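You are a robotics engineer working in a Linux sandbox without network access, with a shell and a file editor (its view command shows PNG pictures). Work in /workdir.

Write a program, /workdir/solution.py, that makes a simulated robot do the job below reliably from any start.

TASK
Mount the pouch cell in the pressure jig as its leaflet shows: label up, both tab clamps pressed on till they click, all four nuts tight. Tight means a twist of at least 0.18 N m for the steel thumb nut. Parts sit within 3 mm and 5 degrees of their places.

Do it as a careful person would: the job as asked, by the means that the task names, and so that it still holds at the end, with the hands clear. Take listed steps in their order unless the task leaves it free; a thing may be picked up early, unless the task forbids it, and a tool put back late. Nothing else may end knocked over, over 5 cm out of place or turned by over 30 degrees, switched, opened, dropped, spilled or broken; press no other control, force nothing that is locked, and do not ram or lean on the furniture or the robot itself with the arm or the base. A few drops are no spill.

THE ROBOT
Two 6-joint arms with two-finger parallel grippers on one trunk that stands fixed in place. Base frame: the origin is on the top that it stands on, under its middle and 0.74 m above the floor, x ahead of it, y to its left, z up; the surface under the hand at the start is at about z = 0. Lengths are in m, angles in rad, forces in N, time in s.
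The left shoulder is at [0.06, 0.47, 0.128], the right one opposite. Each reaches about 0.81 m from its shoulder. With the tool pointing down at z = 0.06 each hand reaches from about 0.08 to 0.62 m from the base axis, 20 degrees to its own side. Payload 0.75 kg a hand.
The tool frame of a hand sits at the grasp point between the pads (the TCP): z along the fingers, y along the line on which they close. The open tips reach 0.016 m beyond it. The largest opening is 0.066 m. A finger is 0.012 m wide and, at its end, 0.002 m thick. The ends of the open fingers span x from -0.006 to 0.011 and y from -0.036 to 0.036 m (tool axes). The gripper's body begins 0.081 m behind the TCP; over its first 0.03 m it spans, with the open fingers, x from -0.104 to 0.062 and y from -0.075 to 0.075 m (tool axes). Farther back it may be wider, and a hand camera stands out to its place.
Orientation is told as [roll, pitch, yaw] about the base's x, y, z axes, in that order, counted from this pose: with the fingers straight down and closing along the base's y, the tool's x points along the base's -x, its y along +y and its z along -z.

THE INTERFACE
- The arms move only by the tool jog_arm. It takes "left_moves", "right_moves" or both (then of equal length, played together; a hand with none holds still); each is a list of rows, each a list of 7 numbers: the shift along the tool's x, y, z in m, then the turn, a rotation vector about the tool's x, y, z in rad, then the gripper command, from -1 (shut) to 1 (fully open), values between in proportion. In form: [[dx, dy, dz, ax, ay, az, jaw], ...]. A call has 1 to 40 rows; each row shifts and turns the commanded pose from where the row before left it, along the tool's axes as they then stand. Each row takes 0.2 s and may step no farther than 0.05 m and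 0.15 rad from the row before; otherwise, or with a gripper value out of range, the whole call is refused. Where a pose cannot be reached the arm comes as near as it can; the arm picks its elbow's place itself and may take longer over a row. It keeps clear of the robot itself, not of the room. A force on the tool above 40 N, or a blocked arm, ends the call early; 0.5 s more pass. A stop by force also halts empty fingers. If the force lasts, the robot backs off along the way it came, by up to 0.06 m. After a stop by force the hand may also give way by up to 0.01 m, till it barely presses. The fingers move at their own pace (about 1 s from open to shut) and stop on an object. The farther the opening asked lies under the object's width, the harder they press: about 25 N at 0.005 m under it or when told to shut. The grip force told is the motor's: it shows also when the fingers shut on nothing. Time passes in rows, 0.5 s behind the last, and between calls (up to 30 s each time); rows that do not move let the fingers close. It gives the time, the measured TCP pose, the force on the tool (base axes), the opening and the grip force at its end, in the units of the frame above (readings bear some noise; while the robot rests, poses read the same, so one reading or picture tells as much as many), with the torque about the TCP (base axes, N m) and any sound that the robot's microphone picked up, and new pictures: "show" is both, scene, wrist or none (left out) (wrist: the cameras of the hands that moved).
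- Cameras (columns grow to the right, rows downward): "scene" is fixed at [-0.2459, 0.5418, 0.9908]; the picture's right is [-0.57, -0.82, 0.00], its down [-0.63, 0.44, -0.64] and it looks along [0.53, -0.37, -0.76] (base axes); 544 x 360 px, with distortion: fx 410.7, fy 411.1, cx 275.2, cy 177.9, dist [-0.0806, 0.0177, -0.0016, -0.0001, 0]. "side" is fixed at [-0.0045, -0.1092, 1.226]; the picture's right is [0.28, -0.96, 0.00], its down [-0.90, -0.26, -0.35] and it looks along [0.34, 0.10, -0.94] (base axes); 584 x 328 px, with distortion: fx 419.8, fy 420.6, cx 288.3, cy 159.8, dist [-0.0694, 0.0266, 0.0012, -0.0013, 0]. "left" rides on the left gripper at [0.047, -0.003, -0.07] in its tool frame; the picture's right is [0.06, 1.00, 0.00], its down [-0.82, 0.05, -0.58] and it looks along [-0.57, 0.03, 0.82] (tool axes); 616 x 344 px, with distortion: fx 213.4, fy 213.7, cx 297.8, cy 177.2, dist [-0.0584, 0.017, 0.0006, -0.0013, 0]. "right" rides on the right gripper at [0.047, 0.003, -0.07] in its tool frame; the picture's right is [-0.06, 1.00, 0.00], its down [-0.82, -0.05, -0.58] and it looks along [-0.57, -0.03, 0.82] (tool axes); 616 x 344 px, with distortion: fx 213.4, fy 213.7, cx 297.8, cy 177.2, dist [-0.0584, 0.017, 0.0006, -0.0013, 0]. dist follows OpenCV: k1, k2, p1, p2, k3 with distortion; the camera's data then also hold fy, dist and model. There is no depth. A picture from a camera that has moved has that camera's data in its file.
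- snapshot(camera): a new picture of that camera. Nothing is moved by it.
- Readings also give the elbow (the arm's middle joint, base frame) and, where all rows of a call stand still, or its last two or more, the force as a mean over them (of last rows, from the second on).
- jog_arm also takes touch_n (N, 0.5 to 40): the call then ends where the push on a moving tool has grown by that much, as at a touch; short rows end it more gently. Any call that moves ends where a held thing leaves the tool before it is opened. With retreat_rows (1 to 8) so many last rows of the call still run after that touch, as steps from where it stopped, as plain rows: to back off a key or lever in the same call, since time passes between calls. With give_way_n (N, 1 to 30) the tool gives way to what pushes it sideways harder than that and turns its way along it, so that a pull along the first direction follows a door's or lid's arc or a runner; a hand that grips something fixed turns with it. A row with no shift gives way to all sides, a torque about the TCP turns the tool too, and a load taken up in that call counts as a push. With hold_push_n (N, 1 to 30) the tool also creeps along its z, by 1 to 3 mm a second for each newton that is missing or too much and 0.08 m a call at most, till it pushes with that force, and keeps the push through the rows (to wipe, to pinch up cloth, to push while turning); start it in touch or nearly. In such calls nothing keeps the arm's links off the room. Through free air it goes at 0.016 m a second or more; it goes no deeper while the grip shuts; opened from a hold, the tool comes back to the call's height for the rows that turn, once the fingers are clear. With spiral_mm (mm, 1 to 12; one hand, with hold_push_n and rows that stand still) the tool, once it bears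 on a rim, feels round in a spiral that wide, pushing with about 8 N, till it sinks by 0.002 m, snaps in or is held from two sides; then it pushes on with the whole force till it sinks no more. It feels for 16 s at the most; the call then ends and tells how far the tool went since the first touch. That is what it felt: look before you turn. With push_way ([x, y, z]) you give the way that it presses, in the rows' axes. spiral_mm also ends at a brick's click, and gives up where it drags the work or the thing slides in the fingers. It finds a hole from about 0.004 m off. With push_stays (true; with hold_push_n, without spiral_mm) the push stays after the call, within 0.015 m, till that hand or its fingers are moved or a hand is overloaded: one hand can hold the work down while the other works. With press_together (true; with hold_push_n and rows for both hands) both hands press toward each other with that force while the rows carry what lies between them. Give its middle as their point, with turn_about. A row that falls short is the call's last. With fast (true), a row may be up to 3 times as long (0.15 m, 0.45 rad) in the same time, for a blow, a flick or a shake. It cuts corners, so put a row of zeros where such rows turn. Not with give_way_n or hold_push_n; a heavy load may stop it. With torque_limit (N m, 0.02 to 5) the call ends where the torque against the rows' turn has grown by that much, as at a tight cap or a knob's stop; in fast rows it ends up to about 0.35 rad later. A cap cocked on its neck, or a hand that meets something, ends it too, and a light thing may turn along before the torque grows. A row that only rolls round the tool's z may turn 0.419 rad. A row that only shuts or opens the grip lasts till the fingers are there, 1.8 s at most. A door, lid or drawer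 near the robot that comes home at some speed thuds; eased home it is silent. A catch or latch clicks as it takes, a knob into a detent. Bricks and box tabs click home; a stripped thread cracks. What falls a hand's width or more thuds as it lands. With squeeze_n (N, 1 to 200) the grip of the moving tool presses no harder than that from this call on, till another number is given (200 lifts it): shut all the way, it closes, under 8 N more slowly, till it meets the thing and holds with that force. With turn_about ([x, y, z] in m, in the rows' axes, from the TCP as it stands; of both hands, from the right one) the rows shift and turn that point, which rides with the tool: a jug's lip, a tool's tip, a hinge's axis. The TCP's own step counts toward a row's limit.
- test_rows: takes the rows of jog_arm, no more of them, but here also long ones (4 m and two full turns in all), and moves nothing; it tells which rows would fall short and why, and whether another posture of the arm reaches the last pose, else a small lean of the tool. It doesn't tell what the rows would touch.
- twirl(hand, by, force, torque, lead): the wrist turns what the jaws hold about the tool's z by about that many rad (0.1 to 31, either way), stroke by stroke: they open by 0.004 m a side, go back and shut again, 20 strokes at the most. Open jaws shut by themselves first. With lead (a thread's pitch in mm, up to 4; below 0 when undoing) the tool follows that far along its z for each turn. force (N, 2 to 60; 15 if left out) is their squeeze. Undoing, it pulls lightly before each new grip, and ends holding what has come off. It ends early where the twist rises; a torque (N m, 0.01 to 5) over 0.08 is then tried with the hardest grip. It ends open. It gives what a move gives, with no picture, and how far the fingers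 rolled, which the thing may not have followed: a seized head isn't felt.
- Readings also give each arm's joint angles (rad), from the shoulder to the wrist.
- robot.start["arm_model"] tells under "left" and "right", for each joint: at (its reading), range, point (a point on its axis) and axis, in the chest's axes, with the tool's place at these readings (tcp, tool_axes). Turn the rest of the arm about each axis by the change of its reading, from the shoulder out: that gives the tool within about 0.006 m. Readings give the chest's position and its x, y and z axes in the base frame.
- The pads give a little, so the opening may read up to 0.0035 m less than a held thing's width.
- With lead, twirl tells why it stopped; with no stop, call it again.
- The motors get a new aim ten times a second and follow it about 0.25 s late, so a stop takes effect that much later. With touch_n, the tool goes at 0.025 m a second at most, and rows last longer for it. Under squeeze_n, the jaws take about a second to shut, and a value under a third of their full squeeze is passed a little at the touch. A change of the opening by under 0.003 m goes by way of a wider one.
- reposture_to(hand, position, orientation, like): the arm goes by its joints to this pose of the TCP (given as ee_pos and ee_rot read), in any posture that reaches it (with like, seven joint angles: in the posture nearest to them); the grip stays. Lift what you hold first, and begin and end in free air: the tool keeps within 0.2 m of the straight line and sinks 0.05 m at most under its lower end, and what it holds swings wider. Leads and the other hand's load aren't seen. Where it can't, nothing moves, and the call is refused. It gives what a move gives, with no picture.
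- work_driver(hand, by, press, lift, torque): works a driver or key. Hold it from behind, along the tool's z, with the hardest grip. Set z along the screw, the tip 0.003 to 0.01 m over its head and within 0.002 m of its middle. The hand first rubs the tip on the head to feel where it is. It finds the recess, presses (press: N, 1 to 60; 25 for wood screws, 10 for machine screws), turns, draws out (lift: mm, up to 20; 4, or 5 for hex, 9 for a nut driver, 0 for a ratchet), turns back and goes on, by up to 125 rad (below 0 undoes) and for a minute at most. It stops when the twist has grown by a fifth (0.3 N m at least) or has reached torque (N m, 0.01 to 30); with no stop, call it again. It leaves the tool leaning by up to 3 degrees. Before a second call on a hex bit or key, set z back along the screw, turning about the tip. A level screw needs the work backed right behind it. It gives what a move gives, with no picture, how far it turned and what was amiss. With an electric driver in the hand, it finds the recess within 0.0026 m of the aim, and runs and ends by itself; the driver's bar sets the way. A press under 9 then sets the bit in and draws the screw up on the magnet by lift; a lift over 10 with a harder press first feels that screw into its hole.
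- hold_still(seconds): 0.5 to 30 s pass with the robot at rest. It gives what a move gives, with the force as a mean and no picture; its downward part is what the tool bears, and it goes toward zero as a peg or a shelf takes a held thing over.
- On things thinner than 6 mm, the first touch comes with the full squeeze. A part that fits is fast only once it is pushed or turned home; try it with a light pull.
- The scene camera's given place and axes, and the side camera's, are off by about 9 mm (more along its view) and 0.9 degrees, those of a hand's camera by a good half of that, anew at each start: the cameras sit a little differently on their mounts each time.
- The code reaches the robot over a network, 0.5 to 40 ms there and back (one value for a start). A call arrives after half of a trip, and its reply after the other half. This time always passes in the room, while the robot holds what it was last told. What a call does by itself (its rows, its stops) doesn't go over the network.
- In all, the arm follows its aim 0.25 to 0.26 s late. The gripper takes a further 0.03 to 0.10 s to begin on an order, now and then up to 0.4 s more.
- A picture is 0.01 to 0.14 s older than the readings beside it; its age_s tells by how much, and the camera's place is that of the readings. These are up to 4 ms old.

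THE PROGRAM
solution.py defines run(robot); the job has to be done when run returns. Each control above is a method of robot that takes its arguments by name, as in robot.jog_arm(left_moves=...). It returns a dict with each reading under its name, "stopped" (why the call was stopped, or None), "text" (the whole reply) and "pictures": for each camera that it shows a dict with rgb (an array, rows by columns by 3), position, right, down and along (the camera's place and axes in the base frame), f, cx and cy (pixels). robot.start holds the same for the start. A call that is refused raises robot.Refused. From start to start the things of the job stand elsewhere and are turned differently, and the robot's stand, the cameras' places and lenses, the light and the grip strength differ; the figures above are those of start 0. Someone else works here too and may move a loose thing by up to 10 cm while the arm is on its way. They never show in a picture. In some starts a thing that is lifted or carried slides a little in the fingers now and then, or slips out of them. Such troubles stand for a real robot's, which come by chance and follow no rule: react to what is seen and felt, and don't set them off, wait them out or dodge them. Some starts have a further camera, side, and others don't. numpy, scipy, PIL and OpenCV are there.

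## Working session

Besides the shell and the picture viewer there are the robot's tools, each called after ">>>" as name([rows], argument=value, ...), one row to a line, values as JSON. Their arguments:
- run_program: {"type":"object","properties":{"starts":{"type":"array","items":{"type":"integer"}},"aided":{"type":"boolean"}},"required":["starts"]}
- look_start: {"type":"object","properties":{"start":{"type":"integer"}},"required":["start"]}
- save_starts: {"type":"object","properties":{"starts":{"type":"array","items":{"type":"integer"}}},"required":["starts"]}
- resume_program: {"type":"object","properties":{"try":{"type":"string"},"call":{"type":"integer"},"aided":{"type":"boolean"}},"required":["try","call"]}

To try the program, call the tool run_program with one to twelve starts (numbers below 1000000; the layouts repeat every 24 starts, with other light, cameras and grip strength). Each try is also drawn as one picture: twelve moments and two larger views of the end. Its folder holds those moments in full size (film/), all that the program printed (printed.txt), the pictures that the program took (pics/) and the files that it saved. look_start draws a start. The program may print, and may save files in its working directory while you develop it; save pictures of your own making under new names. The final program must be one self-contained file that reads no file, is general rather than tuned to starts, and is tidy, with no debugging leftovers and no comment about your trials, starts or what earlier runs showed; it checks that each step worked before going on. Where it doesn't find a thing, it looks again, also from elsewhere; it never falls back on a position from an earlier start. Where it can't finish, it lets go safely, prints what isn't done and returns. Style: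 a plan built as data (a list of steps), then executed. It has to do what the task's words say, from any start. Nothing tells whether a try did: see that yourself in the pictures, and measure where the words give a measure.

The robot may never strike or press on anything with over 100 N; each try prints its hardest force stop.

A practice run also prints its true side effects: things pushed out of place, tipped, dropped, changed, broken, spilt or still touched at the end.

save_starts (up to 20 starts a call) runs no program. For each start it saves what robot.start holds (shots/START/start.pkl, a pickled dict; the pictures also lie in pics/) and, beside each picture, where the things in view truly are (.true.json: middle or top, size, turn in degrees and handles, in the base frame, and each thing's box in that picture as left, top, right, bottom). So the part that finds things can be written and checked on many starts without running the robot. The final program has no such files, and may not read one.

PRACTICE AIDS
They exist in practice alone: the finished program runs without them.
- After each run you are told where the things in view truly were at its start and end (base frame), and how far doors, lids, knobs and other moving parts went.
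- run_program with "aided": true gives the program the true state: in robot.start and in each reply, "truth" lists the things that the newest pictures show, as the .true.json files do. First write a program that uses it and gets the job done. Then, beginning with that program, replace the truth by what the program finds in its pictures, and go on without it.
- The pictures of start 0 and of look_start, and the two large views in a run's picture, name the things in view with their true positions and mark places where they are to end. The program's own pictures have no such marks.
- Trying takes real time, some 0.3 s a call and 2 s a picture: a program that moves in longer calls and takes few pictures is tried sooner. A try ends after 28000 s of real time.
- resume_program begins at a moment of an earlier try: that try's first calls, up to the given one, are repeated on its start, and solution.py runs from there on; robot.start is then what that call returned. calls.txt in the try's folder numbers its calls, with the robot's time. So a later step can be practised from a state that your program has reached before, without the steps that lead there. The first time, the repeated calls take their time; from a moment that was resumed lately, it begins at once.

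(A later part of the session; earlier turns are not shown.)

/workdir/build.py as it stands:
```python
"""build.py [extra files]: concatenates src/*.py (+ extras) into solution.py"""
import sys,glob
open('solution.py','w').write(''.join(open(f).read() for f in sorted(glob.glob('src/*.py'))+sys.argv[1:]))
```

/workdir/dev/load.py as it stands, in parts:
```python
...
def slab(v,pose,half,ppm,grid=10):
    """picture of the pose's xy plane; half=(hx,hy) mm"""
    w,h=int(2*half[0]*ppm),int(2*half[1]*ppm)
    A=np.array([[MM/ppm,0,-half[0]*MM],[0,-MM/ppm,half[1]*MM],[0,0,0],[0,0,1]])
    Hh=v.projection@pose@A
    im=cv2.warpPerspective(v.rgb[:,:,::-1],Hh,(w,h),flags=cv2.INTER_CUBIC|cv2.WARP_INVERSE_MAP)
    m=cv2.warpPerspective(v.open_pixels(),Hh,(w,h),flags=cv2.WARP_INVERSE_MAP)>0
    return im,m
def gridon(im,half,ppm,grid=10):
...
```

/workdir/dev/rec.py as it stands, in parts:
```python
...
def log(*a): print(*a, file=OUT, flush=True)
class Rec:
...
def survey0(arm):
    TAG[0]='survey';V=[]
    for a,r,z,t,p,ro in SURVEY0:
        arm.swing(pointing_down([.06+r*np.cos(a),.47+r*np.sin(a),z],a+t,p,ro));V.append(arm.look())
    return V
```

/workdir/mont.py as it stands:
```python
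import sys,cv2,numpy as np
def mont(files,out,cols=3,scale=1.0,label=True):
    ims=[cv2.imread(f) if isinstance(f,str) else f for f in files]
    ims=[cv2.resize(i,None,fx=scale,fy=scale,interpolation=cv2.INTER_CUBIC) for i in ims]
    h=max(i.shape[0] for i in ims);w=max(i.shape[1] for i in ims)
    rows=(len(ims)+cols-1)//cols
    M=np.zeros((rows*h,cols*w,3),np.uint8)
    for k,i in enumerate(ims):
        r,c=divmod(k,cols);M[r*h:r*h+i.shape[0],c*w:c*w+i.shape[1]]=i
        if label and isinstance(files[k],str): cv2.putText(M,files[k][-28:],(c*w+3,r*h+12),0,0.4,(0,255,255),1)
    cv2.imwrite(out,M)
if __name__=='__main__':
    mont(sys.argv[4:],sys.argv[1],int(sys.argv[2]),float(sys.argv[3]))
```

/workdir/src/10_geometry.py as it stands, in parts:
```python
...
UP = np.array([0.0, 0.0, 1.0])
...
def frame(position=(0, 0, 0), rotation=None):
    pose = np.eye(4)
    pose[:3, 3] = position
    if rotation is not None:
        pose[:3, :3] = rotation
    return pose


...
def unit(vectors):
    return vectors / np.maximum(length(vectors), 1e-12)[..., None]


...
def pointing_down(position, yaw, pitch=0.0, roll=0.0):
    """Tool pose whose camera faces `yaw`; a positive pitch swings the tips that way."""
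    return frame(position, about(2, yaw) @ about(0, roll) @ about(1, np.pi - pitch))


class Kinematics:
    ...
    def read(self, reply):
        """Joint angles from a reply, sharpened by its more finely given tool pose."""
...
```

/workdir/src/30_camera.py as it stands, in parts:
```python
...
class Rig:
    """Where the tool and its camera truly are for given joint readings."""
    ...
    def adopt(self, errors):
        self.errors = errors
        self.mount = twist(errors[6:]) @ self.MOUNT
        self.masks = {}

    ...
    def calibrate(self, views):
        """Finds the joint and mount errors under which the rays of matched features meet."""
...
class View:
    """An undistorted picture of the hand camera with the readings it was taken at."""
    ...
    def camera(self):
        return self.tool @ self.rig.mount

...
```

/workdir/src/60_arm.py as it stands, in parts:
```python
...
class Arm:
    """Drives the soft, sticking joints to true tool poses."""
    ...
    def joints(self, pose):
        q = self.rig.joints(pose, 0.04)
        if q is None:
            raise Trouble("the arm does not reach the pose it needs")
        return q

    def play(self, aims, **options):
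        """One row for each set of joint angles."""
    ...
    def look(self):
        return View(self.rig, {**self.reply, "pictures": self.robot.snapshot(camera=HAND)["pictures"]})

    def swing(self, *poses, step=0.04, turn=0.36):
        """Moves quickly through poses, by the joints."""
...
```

>>> run_program(starts=[24,31,32,33,34,35,36,39,41,42,43,47], aided=true)

```text
start 24: the program ran to its end; ended at 143 s after 110 calls; force stops 0; side effects: none; picture: runs/008_start24/film.png
truly, at the start (base frame, m): jig base middle [0.307, 0.212, 0.056], turned 14.0 degrees; silicone pad middle [0.108, 0.233, 0.004], turned -144.0 degrees; silicone pad middle [0.156, 0.364, 0.004], turned -3.0 degrees; pouch cell middle [0.4, 0.422, 0.011], turned -37.0 degrees; pressure plate middle [0.475, 0.28, 0.02], turned -90.0 degrees; black top plate middle [0.475, 0.12, 0.021], turned -90.0 degrees; blue spring middle [0.336, 0.089, 0.021], turned -14.0 degrees; blue spring middle [0.174, 0.188, 0.015], turned -28.0 degrees; blue spring middle [0.274, 0.09, 0.021], turned -112.0 degrees; blue spring middle [0.419, -0.055, 0.021], turned -92.0 degrees; black tab clamp middle [0.535, 0.018, 0.016], turned 38.0 degrees; red tab clamp middle [0.299, 0.422, 0.016], turned -95.0 degrees; steel thumb nut middle [0.071, 0.107, 0.007], turned 79.0 degrees; steel thumb nut middle [0.134, 0.13, 0.007], turned 98.0 degrees; steel thumb nut middle [0.117, -0.058, 0.007], turned 43.0 degrees; steel thumb nut middle [0.505, -0.058, 0.013], turned 144.0 degrees
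truly, at the end (base frame, m): jig base middle [0.307, 0.212, 0.056], turned 14.0 degrees; silicone pad middle [0.108, 0.233, 0.004], turned -144.0 degrees; silicone pad middle [0.156, 0.364, 0.004], turned -3.0 degrees; pouch cell middle [0.4, 0.422, 0.011], turned -37.0 degrees; pressure plate middle [0.475, 0.28, 0.02], turned -90.0 degrees; black top plate middle [0.475, 0.12, 0.021], turned -90.0 degrees; blue spring middle [0.336, 0.089, 0.021], turned -14.0 degrees; blue spring middle [0.174, 0.188, 0.015], turned -28.0 degrees; blue spring middle [0.274, 0.09, 0.021], turned -112.0 degrees; blue spring middle [0.419, -0.055, 0.021], turned -92.0 degrees; black tab clamp middle [0.535, 0.018, 0.016], turned 38.0 degrees; red tab clamp middle [0.299, 0.422, 0.016], turned -95.0 degrees; steel thumb nut middle [0.071, 0.107, 0.007], turned 79.0 degrees; steel thumb nut middle [0.134, 0.13, 0.007], turned 98.0 degrees; steel thumb nut middle [0.117, -0.058, 0.007], turned 43.0 degrees; steel thumb nut middle [0.505, -0.058, 0.013], turned 144.0 degrees

start 31: the program ran to its end; ended at 146 s after 110 calls; force stops 0; side effects: none; picture: runs/008_start31/film.png
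truly, at the start (base frame, m): jig base middle [0.297, 0.21, 0.056], turned -90.0 degrees; silicone pad middle [0.356, 0.428, 0.01], turned -41.0 degrees; silicone pad middle [0.257, 0.318, 0.01], turned 89.0 degrees; pouch cell middle [0.118, 0.238, 0.005], turned -87.0 degrees; pressure plate middle [0.455, 0.31, 0.02], turned -6.0 degrees; black top plate middle [0.491, 0.146, 0.021], turned 45.0 degrees; blue spring middle [0.191, -0.036, 0.015], turned -37.0 degrees; blue spring middle [0.196, 0.144, 0.015], turned -89.0 degrees; blue spring middle [0.314, -0.066, 0.021], turned 76.0 degrees; blue spring middle [0.216, 0.076, 0.021], turned -96.0 degrees; black tab clamp middle [0.397, -0.09, 0.01], turned 111.0 degrees; red tab clamp middle [0.489, 0.402, 0.016], turned -78.0 degrees; steel thumb nut middle [0.305, 0.115, 0.013], turned -4.0 degrees; steel thumb nut middle [0.085, 0.012, 0.007], turned 40.0 degrees; steel thumb nut middle [0.266, 0.045, 0.013], turned -98.0 degrees; steel thumb nut middle [0.402, 0.02, 0.013], turned 163.0 degrees
truly, at the end (base frame, m): jig base middle [0.297, 0.21, 0.056], turned -90.0 degrees; silicone pad middle [0.356, 0.428, 0.01], turned -41.0 degrees; silicone pad middle [0.257, 0.318, 0.01], turned 89.0 degrees; pouch cell middle [0.118, 0.238, 0.005], turned -87.0 degrees; pressure plate middle [0.455, 0.31, 0.02], turned -6.0 degrees; black top plate middle [0.491, 0.146, 0.021], turned 45.0 degrees; blue spring middle [0.191, -0.036, 0.015], turned -37.0 degrees; blue spring middle [0.196, 0.144, 0.015], turned -89.0 degrees; blue spring middle [0.314, -0.066, 0.021], turned 76.0 degrees; blue spring middle [0.216, 0.076, 0.021], turned -96.0 degrees; black tab clamp middle [0.397, -0.09, 0.01], turned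 111.0 degrees; red tab clamp middle [0.489, 0.402, 0.016], turned -78.0 degrees; steel thumb nut middle [0.305, 0.115, 0.013], turned -4.0 degrees; steel thumb nut middle [0.085, 0.012, 0.007], turned 40.0 degrees; steel thumb nut middle [0.266, 0.045, 0.013], turned -98.0 degrees; steel thumb nut middle [0.402, 0.02, 0.013], turned 163.0 degrees

start 32: the program ran to its end; ended at 147 s after 110 calls; force stops 0; side effects: none; picture: runs/008_start32/film.png
truly, at the start (base frame, m): jig base middle [0.196, 0.199, 0.053], turned -3.0 degrees; silicone pad middle [0.098, 0.335, 0.004], turned -156.0 degrees; silicone pad middle [0.362, 0.315, 0.01], turned 154.0 degrees; pouch cell middle [0.375, 0.46, 0.011], turned 86.0 degrees; pressure plate middle [0.457, 0.315, 0.02], turned 92.0 degrees; black top plate middle [0.475, 0.12, 0.021], turned -90.0 degrees; blue spring middle [0.31, 0.063, 0.021], turned 59.0 degrees; blue spring middle [0.41, 0.199, 0.021], turned 115.0 degrees; blue spring middle [0.24, 0.296, 0.021], turned -78.0 degrees; blue spring middle [0.557, -0.067, 0.015], turned -56.0 degrees; black tab clamp middle [0.216, -0.035, 0.016], turned 13.0 degrees; red tab clamp middle [0.498, 0.419, 0.017], turned 147.0 degrees; steel thumb nut middle [0.506, -0.069, 0.013], turned -159.0 degrees; steel thumb nut middle [0.384, 0.114, 0.013], turned 110.0 degrees; steel thumb nut middle [0.192, 0.062, 0.007], turned -27.0 degrees; steel thumb nut middle [0.302, 0.015, 0.013], turned 17.0 degrees
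truly, at the end (base frame, m): jig base middle [0.196, 0.199, 0.053], turned -3.0 degrees; silicone pad middle [0.098, 0.335, 0.004], turned -156.0 degrees; silicone pad middle [0.362, 0.315, 0.01], turned 154.0 degrees; pouch cell middle [0.375, 0.46, 0.011], turned 86.0 degrees; pressure plate middle [0.457, 0.315, 0.02], turned 92.0 degrees; black top plate middle [0.475, 0.12, 0.021], turned -90.0 degrees; blue spring middle [0.31, 0.063, 0.021], turned 59.0 degrees; blue spring middle [0.41, 0.199, 0.021], turned 115.0 degrees; blue spring middle [0.24, 0.296, 0.021], turned -78.0 degrees; blue spring middle [0.557, -0.067, 0.015], turned -56.0 degrees; black tab clamp middle [0.216, -0.035, 0.016], turned 13.0 degrees; red tab clamp middle [0.498, 0.419, 0.017], turned 147.0 degrees; steel thumb nut middle [0.506, -0.069, 0.013], turned -159.0 degrees; steel thumb nut middle [0.384, 0.114, 0.013], turned 110.0 degrees; steel thumb nut middle [0.192, 0.062, 0.007], turned -27.0 degrees; steel thumb nut middle [0.302, 0.015, 0.013], turned 17.0 degrees

start 33: the program ran to its end; ended at 145 s after 110 calls; force stops 0; side effects: none; picture: runs/008_start33/film.png
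truly, at the start (base frame, m): jig base middle [0.298, 0.21, 0.056], turned -90.0 degrees; silicone pad middle [0.19, 0.428, 0.008], turned -172.0 degrees; silicone pad middle [0.309, 0.441, 0.01], turned 99.0 degrees; pouch cell middle [0.176, 0.211, 0.005], turned 4.0 degrees; pressure plate middle [0.491, 0.345, 0.02], turned 88.0 degrees; black top plate middle [0.475, 0.12, 0.021], turned -90.0 degrees; blue spring middle [0.563, 0.175, 0.007], turned 92.0 degrees; blue spring middle [0.163, 0.11, 0.015], turned -40.0 degrees; blue spring middle [0.537, -0.058, 0.021], turned -92.0 degrees; blue spring middle [0.408, -0.095, 0.007], turned 0.0 degrees; black tab clamp middle [0.208, -0.028, 0.013], turned -66.0 degrees; red tab clamp middle [0.387, 0.383, 0.016], turned -68.0 degrees; steel thumb nut middle [0.526, 0.02, 0.013], turned -123.0 degrees; steel thumb nut middle [0.272, -0.072, 0.013], turned -47.0 degrees; steel thumb nut middle [0.191, 0.316, 0.007], turned -174.0 degrees; steel thumb nut middle [0.411, -0.005, 0.013], turned 83.0 degrees
truly, at the end (base frame, m): jig base middle [0.298, 0.21, 0.056], turned -90.0 degrees; silicone pad middle [0.19, 0.428, 0.008], turned -172.0 degrees; silicone pad middle [0.309, 0.441, 0.01], turned 99.0 degrees; pouch cell middle [0.176, 0.211, 0.005], turned 4.0 degrees; pressure plate middle [0.491, 0.345, 0.02], turned 88.0 degrees; black top plate middle [0.475, 0.12, 0.021], turned -90.0 degrees; blue spring middle [0.563, 0.175, 0.007], turned 92.0 degrees; blue spring middle [0.163, 0.11, 0.015], turned -40.0 degrees; blue spring middle [0.537, -0.058, 0.021], turned -92.0 degrees; blue spring middle [0.408, -0.095, 0.007], turned 0.0 degrees; black tab clamp middle [0.208, -0.028, 0.013], turned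 -66.0 degrees; red tab clamp middle [0.387, 0.383, 0.016], turned -68.0 degrees; steel thumb nut middle [0.526, 0.02, 0.013], turned -123.0 degrees; steel thumb nut middle [0.272, -0.072, 0.013], turned -47.0 degrees; steel thumb nut middle [0.191, 0.316, 0.007], turned -174.0 degrees; steel thumb nut middle [0.411, -0.005, 0.013], turned 83.0 degrees

start 34: the program ran to its end; ended at 146 s after 110 calls; force stops 0; side effects: none; picture: runs/008_start34/film.png
truly, at the start (base frame, m): jig base middle [0.297, 0.21, 0.056], turned -90.0 degrees; silicone pad middle [0.259, 0.39, 0.01], turned -156.0 degrees; silicone pad middle [0.127, 0.325, 0.004], turned 163.0 degrees; pouch cell middle [0.359, 0.409, 0.011], turned -49.0 degrees; pressure plate middle [0.47, 0.254, 0.02], turned -15.0 degrees; black top plate middle [0.475, 0.12, 0.021], turned -90.0 degrees; blue spring middle [0.292, -0.095, 0.007], turned -178.0 degrees; blue spring middle [0.192, 0.026, 0.015], turned -57.0 degrees; blue spring middle [0.401, -0.047, 0.021], turned 38.0 degrees; blue spring middle [0.299, 0.12, 0.021], turned 115.0 degrees; black tab clamp middle [0.403, 0.081, 0.016], turned -91.0 degrees; red tab clamp middle [0.508, 0.34, 0.016], turned 85.0 degrees; steel thumb nut middle [0.35, 0.063, 0.013], turned -157.0 degrees; steel thumb nut middle [0.288, 0.005, 0.013], turned -117.0 degrees; steel thumb nut middle [0.343, 0.317, 0.013], turned -87.0 degrees; steel thumb nut middle [0.158, 0.125, 0.007], turned -134.0 degrees
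truly, at the end (base frame, m): jig base middle [0.297, 0.21, 0.056], turned -90.0 degrees; silicone pad middle [0.259, 0.39, 0.01], turned -156.0 degrees; silicone pad middle [0.127, 0.325, 0.004], turned 163.0 degrees; pouch cell middle [0.359, 0.409, 0.011], turned -49.0 degrees; pressure plate middle [0.47, 0.254, 0.02], turned -15.0 degrees; black top plate middle [0.475, 0.12, 0.021], turned -90.0 degrees; blue spring middle [0.292, -0.095, 0.007], turned -178.0 degrees; blue spring middle [0.192, 0.026, 0.015], turned -57.0 degrees; blue spring middle [0.401, -0.047, 0.021], turned 38.0 degrees; blue spring middle [0.299, 0.12, 0.021], turned 115.0 degrees; black tab clamp middle [0.403, 0.081, 0.016], turned -91.0 degrees; red tab clamp middle [0.508, 0.34, 0.016], turned 85.0 degrees; steel thumb nut middle [0.35, 0.063, 0.013], turned -157.0 degrees; steel thumb nut middle [0.288, 0.005, 0.013], turned -117.0 degrees; steel thumb nut middle [0.343, 0.317, 0.013], turned -87.0 degrees; steel thumb nut middle [0.158, 0.125, 0.007], turned -134.0 degrees

start 35: the program ran to its end; ended at 145 s after 110 calls; force stops 0; side effects: none; picture: runs/008_start35/film.png
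truly, at the start (base frame, m): jig base middle [0.295, 0.195, 0.056], turned 96.0 degrees; silicone pad middle [0.3, 0.067, 0.01], turned 3.0 degrees; silicone pad middle [0.187, 0.425, 0.008], turned -162.0 degrees; pouch cell middle [0.382, 0.455, 0.011], turned -105.0 degrees; pressure plate middle [0.492, 0.271, 0.02], turned 51.0 degrees; black top plate middle [0.475, 0.12, 0.021], turned -90.0 degrees; blue spring middle [0.191, 0.021, 0.015], turned 113.0 degrees; blue spring middle [0.261, -0.013, 0.021], turned -141.0 degrees; blue spring middle [0.428, 0.007, 0.021], turned 129.0 degrees; blue spring middle [0.363, -0.051, 0.021], turned -135.0 degrees; black tab clamp middle [0.477, 0.026, 0.016], turned -44.0 degrees; red tab clamp middle [0.36, 0.332, 0.016], turned -161.0 degrees; steel thumb nut middle [0.145, 0.11, 0.007], turned 66.0 degrees; steel thumb nut middle [0.529, -0.019, 0.013], turned 12.0 degrees; steel thumb nut middle [0.372, -0.007, 0.013], turned -1.0 degrees; steel thumb nut middle [0.504, -0.067, 0.013], turned -116.0 degrees
truly, at the end (base frame, m): jig base middle [0.295, 0.195, 0.056], turned 96.0 degrees; silicone pad middle [0.3, 0.067, 0.01], turned 3.0 degrees; silicone pad middle [0.187, 0.425, 0.008], turned -162.0 degrees; pouch cell middle [0.382, 0.455, 0.011], turned -105.0 degrees; pressure plate middle [0.492, 0.271, 0.02], turned 51.0 degrees; black top plate middle [0.475, 0.12, 0.021], turned -90.0 degrees; blue spring middle [0.191, 0.021, 0.015], turned 113.0 degrees; blue spring middle [0.261, -0.013, 0.021], turned -141.0 degrees; blue spring middle [0.428, 0.007, 0.021], turned 129.0 degrees; blue spring middle [0.363, -0.051, 0.021], turned -135.0 degrees; black tab clamp middle [0.477, 0.026, 0.016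], turned -44.0 degrees; red tab clamp middle [0.36, 0.332, 0.016], turned -161.0 degrees; steel thumb nut middle [0.145, 0.11, 0.007], turned 66.0 degrees; steel thumb nut middle [0.529, -0.019, 0.013], turned 12.0 degrees; steel thumb nut middle [0.372, -0.007, 0.013], turned -1.0 degrees; steel thumb nut middle [0.504, -0.067, 0.013], turned -116.0 degrees

start 36: the program ran to its end; ended at 145 s after 110 calls; force stops 0; side effects: none; picture: runs/008_start36/film.png
truly, at the start (base frame, m): jig base middle [0.346, 0.228, 0.056], turned 8.0 degrees; silicone pad middle [0.131, 0.223, 0.004], turned 117.0 degrees; silicone pad middle [0.212, 0.427, 0.01], turned 5.0 degrees; pouch cell middle [0.122, 0.339, 0.005], turned 16.0 degrees; pressure plate middle [0.368, 0.393, 0.02], turned -108.0 degrees; black top plate middle [0.475, 0.12, 0.021], turned -90.0 degrees; blue spring middle [0.261, 0.351, 0.021], turned 144.0 degrees; blue spring middle [0.391, -0.012, 0.021], turned -24.0 degrees; blue spring middle [0.526, -0.07, 0.021], turned -37.0 degrees; blue spring middle [0.4, -0.076, 0.021], turned -117.0 degrees; black tab clamp middle [0.338, -0.074, 0.016], turned 47.0 degrees; red tab clamp middle [0.511, 0.381, 0.016], turned 64.0 degrees; steel thumb nut middle [0.153, 0.099, 0.007], turned 138.0 degrees; steel thumb nut middle [0.261, -0.068, 0.013], turned -125.0 degrees; steel thumb nut middle [0.438, 0.009, 0.013], turned -141.0 degrees; steel thumb nut middle [0.323, 0.101, 0.013], turned -100.0 degrees
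truly, at the end (base frame, m): jig base middle [0.346, 0.228, 0.056], turned 8.0 degrees; silicone pad middle [0.131, 0.223, 0.004], turned 117.0 degrees; silicone pad middle [0.212, 0.427, 0.01], turned 5.0 degrees; pouch cell middle [0.122, 0.339, 0.005], turned 16.0 degrees; pressure plate middle [0.368, 0.393, 0.02], turned -108.0 degrees; black top plate middle [0.475, 0.12, 0.021], turned -90.0 degrees; blue spring middle [0.261, 0.351, 0.021], turned 144.0 degrees; blue spring middle [0.391, -0.012, 0.021], turned -24.0 degrees; blue spring middle [0.526, -0.07, 0.021], turned -37.0 degrees; blue spring middle [0.4, -0.076, 0.021], turned -117.0 degrees; black tab clamp middle [0.338, -0.074, 0.016], turned 47.0 degrees; red tab clamp middle [0.511, 0.381, 0.016], turned 64.0 degrees; steel thumb nut middle [0.153, 0.099, 0.007], turned 138.0 degrees; steel thumb nut middle [0.261, -0.068, 0.013], turned -125.0 degrees; steel thumb nut middle [0.438, 0.009, 0.013], turned -141.0 degrees; steel thumb nut middle [0.323, 0.101, 0.013], turned -100.0 degrees

start 39: the program ran to its end; ended at 145 s after 110 calls; force stops 0; side effects: none; picture: runs/008_start39/film.png
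truly, at the start (base frame, m): jig base middle [0.297, 0.21, 0.056], turned -90.0 degrees; silicone pad middle [0.306, 0.056, 0.01], turned -91.0 degrees; silicone pad middle [0.529, 0.379, 0.01], turned -95.0 degrees; pouch cell middle [0.379, 0.395, 0.011], turned -90.0 degrees; pressure plate middle [0.436, 0.271, 0.02], turned 95.0 degrees; black top plate middle [0.475, 0.12, 0.021], turned -90.0 degrees; blue spring middle [0.196, 0.364, 0.015], turned 179.0 degrees; blue spring middle [0.175, 0.261, 0.015], turned 32.0 degrees; blue spring middle [0.351, -0.055, 0.021], turned 128.0 degrees; blue spring middle [0.106, 0.149, 0.015], turned 111.0 degrees; black tab clamp middle [0.294, -0.101, 0.014], turned -156.0 degrees; red tab clamp middle [0.404, 0.475, 0.016], turned 48.0 degrees; steel thumb nut middle [0.23, -0.042, 0.013], turned -153.0 degrees; steel thumb nut middle [0.469, 0.028, 0.013], turned 111.0 degrees; steel thumb nut middle [0.467, -0.043, 0.013], turned -64.0 degrees; steel thumb nut middle [0.159, 0.036, 0.007], turned -176.0 degrees
truly, at the end (base frame, m): jig base middle [0.297, 0.21, 0.056], turned -90.0 degrees; silicone pad middle [0.306, 0.056, 0.01], turned -91.0 degrees; silicone pad middle [0.529, 0.379, 0.01], turned -95.0 degrees; pouch cell middle [0.379, 0.395, 0.011], turned -90.0 degrees; pressure plate middle [0.436, 0.271, 0.02], turned 95.0 degrees; black top plate middle [0.475, 0.12, 0.021], turned -90.0 degrees; blue spring middle [0.196, 0.364, 0.015], turned 179.0 degrees; blue spring middle [0.175, 0.261, 0.015], turned 32.0 degrees; blue spring middle [0.351, -0.055, 0.021], turned 128.0 degrees; blue spring middle [0.106, 0.149, 0.015], turned 111.0 degrees; black tab clamp middle [0.294, -0.101, 0.014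], turned -156.0 degrees; red tab clamp middle [0.404, 0.475, 0.016], turned 48.0 degrees; steel thumb nut middle [0.23, -0.042, 0.013], turned -153.0 degrees; steel thumb nut middle [0.469, 0.028, 0.013], turned 111.0 degrees; steel thumb nut middle [0.467, -0.043, 0.013], turned -64.0 degrees; steel thumb nut middle [0.159, 0.036, 0.007], turned -176.0 degrees

start 41: the program ran to its end; ended at 145 s after 110 calls; force stops 0; side effects: none; picture: runs/008_start41/film.png
truly, at the start (base frame, m): jig base middle [0.285, 0.234, 0.056], turned -79.0 degrees; silicone pad middle [0.19, 0.37, 0.008], turned -20.0 degrees; silicone pad middle [0.227, 0.463, 0.01], turned 114.0 degrees; pouch cell middle [0.379, 0.395, 0.011], turned -90.0 degrees; pressure plate middle [0.475, 0.28, 0.02], turned -90.0 degrees; black top plate middle [0.452, 0.119, 0.021], turned -148.0 degrees; blue spring middle [0.332, 0.342, 0.021], turned 165.0 degrees; blue spring middle [0.36, -0.095, 0.007], turned -180.0 degrees; blue spring middle [0.434, -0.047, 0.021], turned -149.0 degrees; blue spring middle [0.191, 0.062, 0.015], turned -65.0 degrees; black tab clamp middle [0.324, -0.093, 0.01], turned -77.0 degrees; red tab clamp middle [0.285, 0.346, 0.016], turned 43.0 degrees; steel thumb nut middle [0.312, 0.105, 0.013], turned 32.0 degrees; steel thumb nut middle [0.323, 0.052, 0.013], turned 46.0 degrees; steel thumb nut middle [0.408, 0.004, 0.013], turned -16.0 degrees; steel thumb nut middle [0.201, 0.118, 0.008], turned -102.0 degrees
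truly, at the end (base frame, m): jig base middle [0.285, 0.234, 0.056], turned -79.0 degrees; silicone pad middle [0.19, 0.37, 0.008], turned -20.0 degrees; silicone pad middle [0.227, 0.463, 0.01], turned 114.0 degrees; pouch cell middle [0.379, 0.395, 0.011], turned -90.0 degrees; pressure plate middle [0.475, 0.28, 0.02], turned -90.0 degrees; black top plate middle [0.452, 0.119, 0.021], turned -148.0 degrees; blue spring middle [0.332, 0.342, 0.021], turned 165.0 degrees; blue spring middle [0.36, -0.095, 0.007], turned -180.0 degrees; blue spring middle [0.434, -0.047, 0.021], turned -149.0 degrees; blue spring middle [0.191, 0.062, 0.015], turned -65.0 degrees; black tab clamp middle [0.324, -0.093, 0.01], turned -77.0 degrees; red tab clamp middle [0.285, 0.346, 0.016], turned 43.0 degrees; steel thumb nut middle [0.312, 0.105, 0.013], turned 32.0 degrees; steel thumb nut middle [0.323, 0.052, 0.013], turned 46.0 degrees; steel thumb nut middle [0.408, 0.004, 0.013], turned -16.0 degrees; steel thumb nut middle [0.201, 0.118, 0.008], turned -102.0 degrees

start 42: the program ran to its end; ended at 145 s after 110 calls; force stops 0; side effects: none; picture: runs/008_start42/film.png
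truly, at the start (base frame, m): jig base middle [0.298, 0.21, 0.056], turned -90.0 degrees; silicone pad middle [0.188, 0.411, 0.007], turned -91.0 degrees; silicone pad middle [0.267, 0.451, 0.01], turned -2.0 degrees; pouch cell middle [0.348, 0.366, 0.011], turned 13.0 degrees; pressure plate middle [0.495, 0.35, 0.02], turned -111.0 degrees; black top plate middle [0.475, 0.074, 0.021], turned 102.0 degrees; blue spring middle [0.136, 0.068, 0.015], turned -131.0 degrees; blue spring middle [0.191, -0.073, 0.015], turned -123.0 degrees; blue spring middle [0.183, 0.112, 0.015], turned 142.0 degrees; blue spring middle [0.391, 0.105, 0.021], turned 121.0 degrees; black tab clamp middle [0.263, 0.117, 0.016], turned -37.0 degrees; red tab clamp middle [0.195, 0.297, 0.01], turned 177.0 degrees; steel thumb nut middle [0.193, 0.346, 0.007], turned 71.0 degrees; steel thumb nut middle [0.377, -0.06, 0.013], turned -81.0 degrees; steel thumb nut middle [0.289, 0.054, 0.013], turned -109.0 degrees; steel thumb nut middle [0.244, -0.065, 0.013], turned -135.0 degrees
truly, at the end (base frame, m): jig base middle [0.298, 0.21, 0.056], turned -90.0 degrees; silicone pad middle [0.188, 0.411, 0.007], turned -91.0 degrees; silicone pad middle [0.267, 0.451, 0.01], turned -2.0 degrees; pouch cell middle [0.348, 0.366, 0.011], turned 13.0 degrees; pressure plate middle [0.495, 0.35, 0.02], turned -111.0 degrees; black top plate middle [0.475, 0.074, 0.021], turned 102.0 degrees; blue spring middle [0.136, 0.068, 0.015], turned -131.0 degrees; blue spring middle [0.183, 0.112, 0.015], turned 142.0 degrees; blue spring middle [0.391, 0.105, 0.021], turned 121.0 degrees; black tab clamp middle [0.263, 0.117, 0.016], turned -37.0 degrees; red tab clamp middle [0.195, 0.297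, 0.01], turned 177.0 degrees; steel thumb nut middle [0.193, 0.346, 0.007], turned 71.0 degrees; steel thumb nut middle [0.377, -0.06, 0.013], turned -81.0 degrees; steel thumb nut middle [0.289, 0.054, 0.013], turned -109.0 degrees; steel thumb nut middle [0.244, -0.065, 0.013], turned -135.0 degrees; jig kit board middle [0.375, 0.21, 0.01], turned -90.0 degrees

start 43: the program ran to its end; ended at 145 s after 110 calls; force stops 0; side effects: none; picture: runs/008_start43/film.png
truly, at the start (base frame, m): jig base middle [0.303, 0.207, 0.056], turned 87.0 degrees; silicone pad middle [0.46, 0.348, 0.01], turned 78.0 degrees; silicone pad middle [0.418, 0.462, 0.01], turned 91.0 degrees; pouch cell middle [0.349, 0.377, 0.011], turned -179.0 degrees; pressure plate middle [0.469, 0.238, 0.02], turned -178.0 degrees; black top plate middle [0.475, 0.12, 0.021], turned -90.0 degrees; blue spring middle [0.167, 0.255, 0.015], turned -152.0 degrees; blue spring middle [0.31, 0.05, 0.021], turned 179.0 degrees; blue spring middle [0.306, 0.298, 0.021], turned -130.0 degrees; blue spring middle [0.403, 0.018, 0.021], turned 92.0 degrees; black tab clamp middle [0.53, -0.042, 0.016], turned -2.0 degrees; red tab clamp middle [0.156, 0.379, 0.01], turned 75.0 degrees; steel thumb nut middle [0.195, 0.298, 0.007], turned -86.0 degrees; steel thumb nut middle [0.143, 0.134, 0.007], turned 63.0 degrees; steel thumb nut middle [0.321, 0.095, 0.013], turned -114.0 degrees; steel thumb nut middle [0.428, -0.058, 0.013], turned 88.0 degrees
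truly, at the end (base frame, m): jig base middle [0.303, 0.207, 0.056], turned 87.0 degrees; silicone pad middle [0.46, 0.348, 0.01], turned 78.0 degrees; silicone pad middle [0.418, 0.462, 0.01], turned 91.0 degrees; pouch cell middle [0.349, 0.377, 0.011], turned -179.0 degrees; pressure plate middle [0.469, 0.238, 0.02], turned -178.0 degrees; black top plate middle [0.475, 0.12, 0.021], turned -90.0 degrees; blue spring middle [0.167, 0.255, 0.015], turned -152.0 degrees; blue spring middle [0.31, 0.05, 0.021], turned 179.0 degrees; blue spring middle [0.306, 0.298, 0.021], turned -130.0 degrees; blue spring middle [0.403, 0.018, 0.021], turned 92.0 degrees; black tab clamp middle [0.53, -0.042, 0.016], turned -2.0 degrees; red tab clamp middle [0.156, 0.379, 0.01], turned 75.0 degrees; steel thumb nut middle [0.195, 0.298, 0.007], turned -86.0 degrees; steel thumb nut middle [0.143, 0.134, 0.007], turned 63.0 degrees; steel thumb nut middle [0.321, 0.095, 0.013], turned -114.0 degrees; steel thumb nut middle [0.428, -0.058, 0.013], turned 88.0 degrees

start 47: the program ran to its end; ended at 144 s after 110 calls; force stops 0; side effects: none; picture: runs/008_start47/film.png
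truly, at the start (base frame, m): jig base middle [0.297, 0.21, 0.056], turned -90.0 degrees; silicone pad middle [0.402, 0.407, 0.01], turned 77.0 degrees; silicone pad middle [0.207, 0.438, 0.01], turned -160.0 degrees; pouch cell middle [0.288, 0.444, 0.011], turned -177.0 degrees; pressure plate middle [0.475, 0.28, 0.02], turned -90.0 degrees; black top plate middle [0.322, -0.032, 0.021], turned -177.0 degrees; blue spring middle [0.109, -0.064, 0.015], turned 174.0 degrees; blue spring middle [0.227, 0.309, 0.021], turned 93.0 degrees; blue spring middle [0.344, 0.116, 0.021], turned -1.0 degrees; blue spring middle [0.168, 0.147, 0.015], turned -13.0 degrees; black tab clamp middle [0.329, 0.068, 0.016], turned 99.0 degrees; red tab clamp middle [0.568, 0.179, 0.01], turned -9.0 degrees; steel thumb nut middle [0.171, 0.248, 0.007], turned 74.0 degrees; steel thumb nut middle [0.425, 0.008, 0.013], turned -88.0 degrees; steel thumb nut middle [0.352, 0.307, 0.013], turned -45.0 degrees; steel thumb nut middle [0.216, 0.102, 0.013], turned -39.0 degrees
truly, at the end (base frame, m): jig base middle [0.297, 0.21, 0.056], turned -90.0 degrees; silicone pad middle [0.402, 0.407, 0.01], turned 77.0 degrees; silicone pad middle [0.207, 0.438, 0.01], turned -160.0 degrees; pouch cell middle [0.288, 0.444, 0.011], turned -177.0 degrees; pressure plate middle [0.475, 0.28, 0.02], turned -90.0 degrees; black top plate middle [0.322, -0.032, 0.021], turned -177.0 degrees; blue spring middle [0.109, -0.064, 0.015], turned 174.0 degrees; blue spring middle [0.227, 0.309, 0.021], turned 93.0 degrees; blue spring middle [0.344, 0.116, 0.021], turned -1.0 degrees; blue spring middle [0.168, 0.147, 0.015], turned -13.0 degrees; black tab clamp middle [0.329, 0.068, 0.016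], turned 99.0 degrees; red tab clamp middle [0.568, 0.179, 0.01], turned -9.0 degrees; steel thumb nut middle [0.171, 0.248, 0.007], turned 74.0 degrees; steel thumb nut middle [0.425, 0.008, 0.013], turned -88.0 degrees; steel thumb nut middle [0.352, 0.307, 0.013], turned -45.0 degrees; steel thumb nut middle [0.216, 0.102, 0.013], turned -39.0 degrees
```

```bash
cd /workdir && cat runs/008_*/log.txt | grep '^E' | python -c "
import sys,numpy as np
np.set_printoptions(precision=2,suppress=True,linewidth=200)
A=np.array([[float(x) for x in l.split()[1:]] for l in sys.stdin])
for m in range(4):
  for it in range(6):
    B=A[(A[:,0]==m)&(A[:,1]==it),2:]; print(m,it,np.sqrt((B**2).mean(0)),'xy<.5: %.2f'%(np.hypot(B[:,6],B[:,7])<.5).mean())
"; grep idle runs/008_start24/log.txt runs/008_start33/log.txt -h; grep '^E 0' runs/008_start24/log.txt | tail -12
```

```text
0 0 [2.81 4.27 3.83 4.89 3.66 3.59 1.21 1.08 1.18] xy<.5: 0.08
0 1 [1.6  1.95 2.14 3.4  2.13 3.1  0.53 0.58 0.76] xy<.5: 0.36
0 2 [1.1  1.54 1.82 2.17 1.97 1.94 0.42 0.47 0.51] xy<.5: 0.58
0 3 [1.16 1.29 1.71 1.97 1.96 2.32 0.43 0.38 0.57] xy<.5: 0.67
0 4 [1.3  1.64 1.33 1.82 1.95 2.68 0.42 0.41 0.52] xy<.5: 0.58
0 5 [1.59 0.82 1.88 2.19 1.95 2.49 0.42 0.54 0.47] xy<.5: 0.61
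1 0 [3.42 3.27 4.39 3.43 4.21 3.82 1.26 1.07 1.26] xy<.5: 0.03
1 1 [1.58 2.28 2.97 1.92 2.78 2.92 0.68 0.6  0.76] xy<.5: 0.25
1 2 [1.59 1.88 2.54 1.82 2.81 2.36 0.48 0.68 0.91] xy<.5: 0.33
1 3 [1.78 1.52 1.66 2.04 2.46 2.86 0.61 0.47 0.71] xy<.5: 0.42
1 4 [1.59 1.28 2.11 1.56 2.73 2.57 0.57 0.56 0.65] xy<.5: 0.36
1 5 [1.43 1.15 1.72 1.62 2.38 2.67 0.54 0.4  0.46] xy<.5: 0.44
2 0 [2.58 4.12 3.21 2.   3.14 3.7  0.97 0.72 1.58] xy<.5: 0.19
2 1 [1.92 3.03 2.49 1.72 2.16 2.59 0.66 0.54 1.18] xy<.5: 0.22
2 2 [1.41 2.41 2.04 1.83 2.28 2.5  0.45 0.44 0.83] xy<.5: 0.42
2 3 [1.17 1.96 1.86 1.43 2.15 2.49 0.43 0.44 0.66] xy<.5: 0.56
2 4 [1.16 1.51 1.72 1.72 2.13 2.46 0.46 0.55 0.6 ] xy<.5: 0.47
2 5 [1.02 1.26 1.35 1.94 2.27 2.6  0.52 0.45 0.46] xy<.5: 0.47
3 0 [2.6  4.44 3.3  3.09 3.69 4.55 1.01 0.84 1.29] xy<.5: 0.14
3 1 [2.11 2.18 2.49 2.3  2.48 3.15 0.62 0.63 0.76] xy<.5: 0.25
3 2 [2.32 1.96 2.27 1.83 2.45 4.12 0.82 0.55 0.53] xy<.5: 0.31
3 3 [1.84 1.67 1.83 1.29 1.72 3.87 0.57 0.53 0.62] xy<.5: 0.28
3 4 [1.47 1.62 1.97 1.5  2.45 3.56 0.45 0.53 0.59] xy<.5: 0.36
3 5 [1.73 1.64 2.16 1.84 2.33 3.01 0.51 0.45 0.44] xy<.5: 0.64
idle [-0.6 -0.2  0.3  0.1 -0.3 -1.2] [2.83, -2.43, 0.67]
idle [-0.6 -0.2  0.3  0.1 -0.3 -1.2] [2.48, -2.04, 0.21]
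idle [-0.6 -0.1  0.4  0.1 -0.4 -1.2] [2.5, -2.21, 0.59]
idle [-0.5 -0.2  0.5  0.1 -0.3 -1.1] [2.43, -1.93, 0.34]
idle [-0.6  0.1  0.5  0.4 -0.2 -1.2] [2.24, -1.97, 0.31]
idle [-0.6  0.1  0.5  0.4 -0.2 -1.2] [2.0, -1.87, 0.36]
idle [-0.6  0.2  0.6  0.4 -0.3 -1.2] [1.72, -1.55, 0.23]
idle [-0.6  0.2  0.6  0.4 -0.3 -1.2] [2.34, -1.62, 0.09]
idle [-0.6  0.5  0.2  0.4  0.6 -1.2] [1.59, -1.67, 0.02]
idle [-0.6  0.5  0.2  0.4  0.6 -1.2] [2.04, -1.72, -0.01]
idle [-0.2  0.  -0.1 -1.7  1.5 -2.9] [0.84, -0.99, -0.66]
idle [-0.2  0.1  0.  -1.7  1.4 -2.9] [0.6, -1.01, -0.69]
idle [ 0.   0.3  0.2 -1.9  1.6 -2.7] [0.76, -1.12, -0.67]
idle [-0.2  0.5  0.3 -1.7  1.8 -2.9] [0.55, -1.09, -0.59]
idle [-0.2  0.5  0.3 -1.7  1.8 -2.9] [0.73, -0.86, -0.63]
idle [-0.2  0.6  0.4 -1.7  1.7 -2.9] [1.49, -1.44, -0.46]
idle [-0.1  0.4  0.9 -1.6  1.7 -2.8] [1.72, -1.47, -1.0]
idle [-0.1  0.6  1.  -1.6  1.6 -2.8] [1.65, -1.64, -0.96]
idle [-0.1  0.7  1.  -1.6  1.5 -2.8] [1.57, -1.45, -0.69]
idle [-0.1  0.7  1.  -1.6  1.5 -2.8] [1.33, -1.64, -0.8]
E 0 0 0.46 -1.83 2.52 -3.66 -5.83 -1.65 0.7 0.09 -0.17
E 0 1 0.57 -1.2 1.9 -2.3 0.14 5.27 -0.21 0.6 -0.18
E 0 2 0.86 -0.54 0.61 -1.99 -0.12 -2.12 -0.03 0.19 -0.01
E 0 3 0.63 -0.18 0.35 -0.65 0.0 1.62 -0.12 0.02 -0.04
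E 0 4 0.63 -0.18 0.35 -0.65 0.0 1.62 -0.12 0.02 -0.04
E 0 5 0.41 -0.01 -0.07 -0.35 -0.07 2.48 -0.02 -0.06 0.02
E 0 0 1.49 1.49 0.67 -2.11 -3.89 -3.06 0.44 -0.53 -0.76
E 0 1 1.63 1.17 -1.3 -2.12 0.64 1.02 0.07 -0.31 -0.06
E 0 2 1.6 0.76 -0.28 -1.97 0.12 1.48 -0.07 -0.22 -0.2
E 0 3 1.39 0.65 -0.59 -2.08 2.85 1.39 -0.38 0.15 -0.07
E 0 4 -3.86 1.08 -0.06 4.43 -2.48 -4.81 0.79 0.11 -0.39
E 0 5 -1.21 0.8 -0.49 -2.07 1.64 -0.91 0.4 0.78 -0.16
```

```bash
cd /workdir && cat > dev/x2.py <<'EOF'
def run(robot):
    robot=Rec(robot);arm=Arm(robot);V=survey0(arm);arm.rig.calibrate(V)
    a=-1.085
    arm.swing(pointing_down([.06+.44*np.cos(a),.47+.44*np.sin(a),0.27],a,1.85))
    robot.reposture_to(hand='right',position=[0.35,-0.08,0.22],orientation=[0,0,a+np.pi/2-np.pi*3/4],like=robot.start['right_joint angles'])
    TAG[0]='grip'
    for i in range(8):
        robot.jog_arm(right_moves=[[0,0,0,0,0,-np.pi/8*(i>0),0.515]]*2+[[0,0,0,0,0,0,0.515]]*4)
        arm.play([arm.aim]);arm.look()
EOF
python build.py dev/rec.py dev/x2.py
cat >> dev/load.py <<'EOF'
def calls(name):
    f=open(f'/workdir/runs/{name}/calls.pkl','rb');L=[]
    while True:
        try: L.append(pickle.load(f))
        except Exception: return L
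def load(name):
    L=pickle.load(open(f'/workdir/runs/{name}/log.pkl','rb')) if name<'008' else calls(name)
    rig=Rig(L[0]['r']); V=[]
    for i,l in enumerate(L):
        if 'left' in l['r']['pictures']:
            v=View(rig,l['r']); v.tag=l['tag']; v.call=i; v.truth=l['r'].get('truth'); V.append(v)
    return rig,V,L
def loadc(name,which=1):
    rig,V,L=load(name);f=f'/workdir/v/cal_{name}.pkl'
    if not os.path.exists(f):
        rig.calibrate([v for v in V if v.tag=='survey']);pickle.dump((rig.errors,rig.errors),open(f,'wb'))
    rig.adopt(pickle.load(open(f,'rb'))[which]); return rig,V,L
EOF
```

```text
(no output)
```

>>> run_program(starts=[0], aided=true)

```text
start 0: the program crashed; ended at 29 s after 28 calls; force stops 0; side effects: none; picture: runs/009_start0/film.png
truly, at the start (base frame, m): jig base middle [0.307, 0.212, 0.056], turned 14.0 degrees; silicone pad middle [0.108, 0.233, 0.004], turned -144.0 degrees; silicone pad middle [0.156, 0.364, 0.004], turned -3.0 degrees; pouch cell middle [0.4, 0.422, 0.011], turned -37.0 degrees; pressure plate middle [0.475, 0.28, 0.02], turned -90.0 degrees; black top plate middle [0.475, 0.12, 0.021], turned -90.0 degrees; blue spring middle [0.336, 0.089, 0.021], turned -14.0 degrees; blue spring middle [0.174, 0.188, 0.015], turned -28.0 degrees; blue spring middle [0.274, 0.09, 0.021], turned -112.0 degrees; blue spring middle [0.419, -0.055, 0.021], turned -92.0 degrees; black tab clamp middle [0.535, 0.018, 0.016], turned 38.0 degrees; red tab clamp middle [0.299, 0.422, 0.016], turned -95.0 degrees; steel thumb nut middle [0.071, 0.107, 0.007], turned 79.0 degrees; steel thumb nut middle [0.134, 0.13, 0.007], turned 98.0 degrees; steel thumb nut middle [0.117, -0.058, 0.007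], turned 43.0 degrees; steel thumb nut middle [0.505, -0.058, 0.013], turned 144.0 degrees
truly, at the end (base frame, m): jig base middle [0.307, 0.212, 0.056], turned 14.0 degrees; silicone pad middle [0.108, 0.233, 0.004], turned -144.0 degrees; silicone pad middle [0.156, 0.364, 0.004], turned -3.0 degrees; pouch cell middle [0.4, 0.422, 0.011], turned -37.0 degrees; pressure plate middle [0.475, 0.28, 0.02], turned -90.0 degrees; black top plate middle [0.475, 0.12, 0.021], turned -90.0 degrees; blue spring middle [0.336, 0.089, 0.021], turned -14.0 degrees; blue spring middle [0.174, 0.188, 0.015], turned -28.0 degrees; blue spring middle [0.274, 0.09, 0.021], turned -112.0 degrees; blue spring middle [0.419, -0.055, 0.021], turned -92.0 degrees; black tab clamp middle [0.535, 0.018, 0.016], turned 38.0 degrees; red tab clamp middle [0.299, 0.422, 0.016], turned -95.0 degrees; steel thumb nut middle [0.071, 0.107, 0.007], turned 79.0 degrees; steel thumb nut middle [0.134, 0.13, 0.007], turned 98.0 degrees; steel thumb nut middle [0.117, -0.058, 0.007], turned 43.0 degrees; steel thumb nut middle [0.505, -0.058, 0.013], turned 144.0 degrees
Traceback (most recent call last):
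  File "solution.py", line 616, in run
    arm.swing(pointing_down([.06+.44*np.cos(a),.47+.44*np.sin(a),0.27],a,1.85))
    ~~~~~~~~~^^^^^^^^^^^^^^^^^^^^^^^^^^^^^^^^^^^^^^^^^^^^^^^^^^^^^^^^^^^^^^^^^^
  File "solution.py", line 573, in swing
    start, goal = aims[-1], self.joints(pose)
                            ~~~~~~~~~~~^^^^^^
  File "solution.py", line 554, in joints
    raise Trouble("the arm does not reach the pose it needs")
<run_path>.Trouble: the arm does not reach the pose it needs
```

```bash
cd /workdir && cat > dev/t6.py <<'EOF'
from load import *
rig,V,L=loadc('009_start0')
G=[v for v in V if v.tag=='grip'];ims=[]
for v in G:
    r=L[v.call]['r'];print(r['right_ee_pos'],r['right_ee_rot'])
    p=np.array(r['right_ee_pos']);d=unit((p-v.camera[:3,3])*[1,1,0])
    v.rgb=(255*(v.rgb/255.)**0.7).astype(np.uint8)
    ims.append(gridon(slab(v,frame(p+[0,0,.06],np.c_[np.cross(d,UP),UP,-d]),(115,90),2.1)[0],(115,90),2.1,20))
print(v.camera[:3,3]*1000)
mont(ims,'v/a.png',4,1)
EOF
OMP_NUM_THREADS=1 python dev/t6.py
```

```text
Traceback (most recent call last):
  File "/workdir/dev/t6.py", line 9, in <module>
    print(v.camera[:3,3]*1000)
          ^
NameError: name 'v' is not defined. Did you mean: 'V'?
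```

View /workdir/v/a.png

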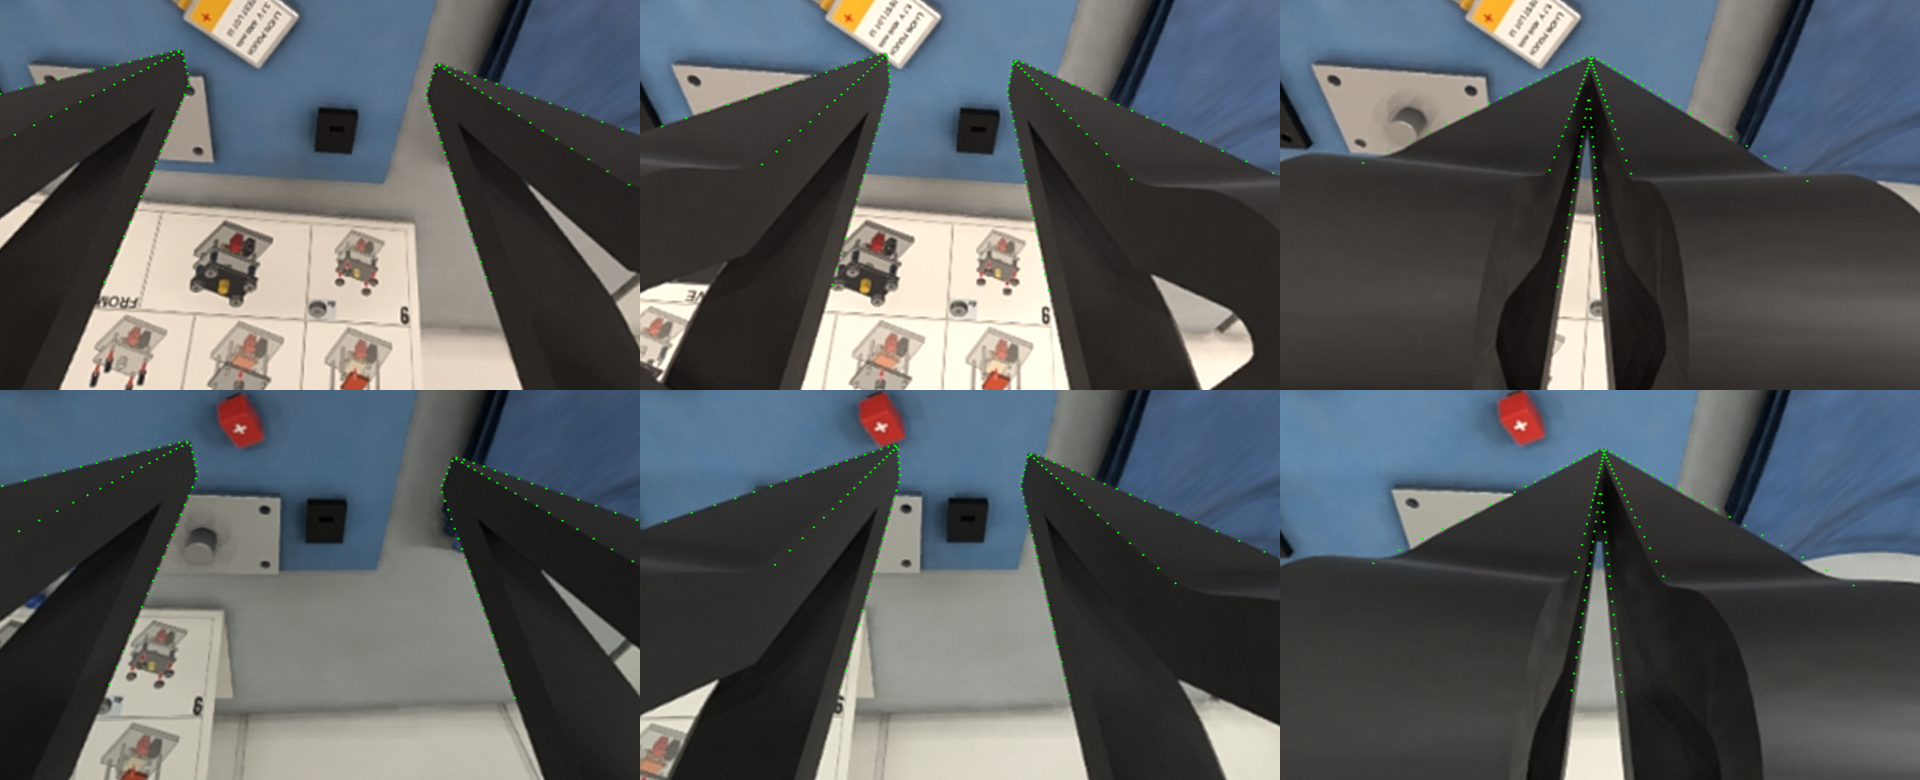

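```bash
cd /workdir && python - <<'EOF'
s=open('dev/x2.py').read()
s=s.replace("    arm.swing(pointing_down([.06+.44*np.cos(a),.47+.44*np.sin(a),0.27],a,1.85))\n","""    arm.swing(pointing_down([.06+.38*np.cos(a),.47+.38*np.sin(a),0.2],a,0.7))
    g=arm.joints(pointing_down([.06+.38*np.cos(a),.47+.38*np.sin(a),0.06],a,0.7))-[0,0,0,0,1.15,0];log(g,arm.rig.kinematics.limits)
    arm.play(list(np.linspace(arm.aim,g,20)),fast=True)
""")
open('dev/x2.py','w').write(s)
EOF
python build.py dev/rec.py dev/x2.py; python - <<'EOF'
import sys;sys.path.insert(0,'dev')
from load import *
rig,V,L=load('009_start0');a=-1.085
print(rig.kinematics.limits.T*10,10*rig.joints(pointing_down([.06+.38*np.cos(a),.47+.38*np.sin(a),0.06],a,0.7)))
EOF
```

```text
Traceback (most recent call last):
  File "<stdin>", line 4, in <module>
TypeError: unsupported operand type(s) for *: 'int' and 'NoneType'
```

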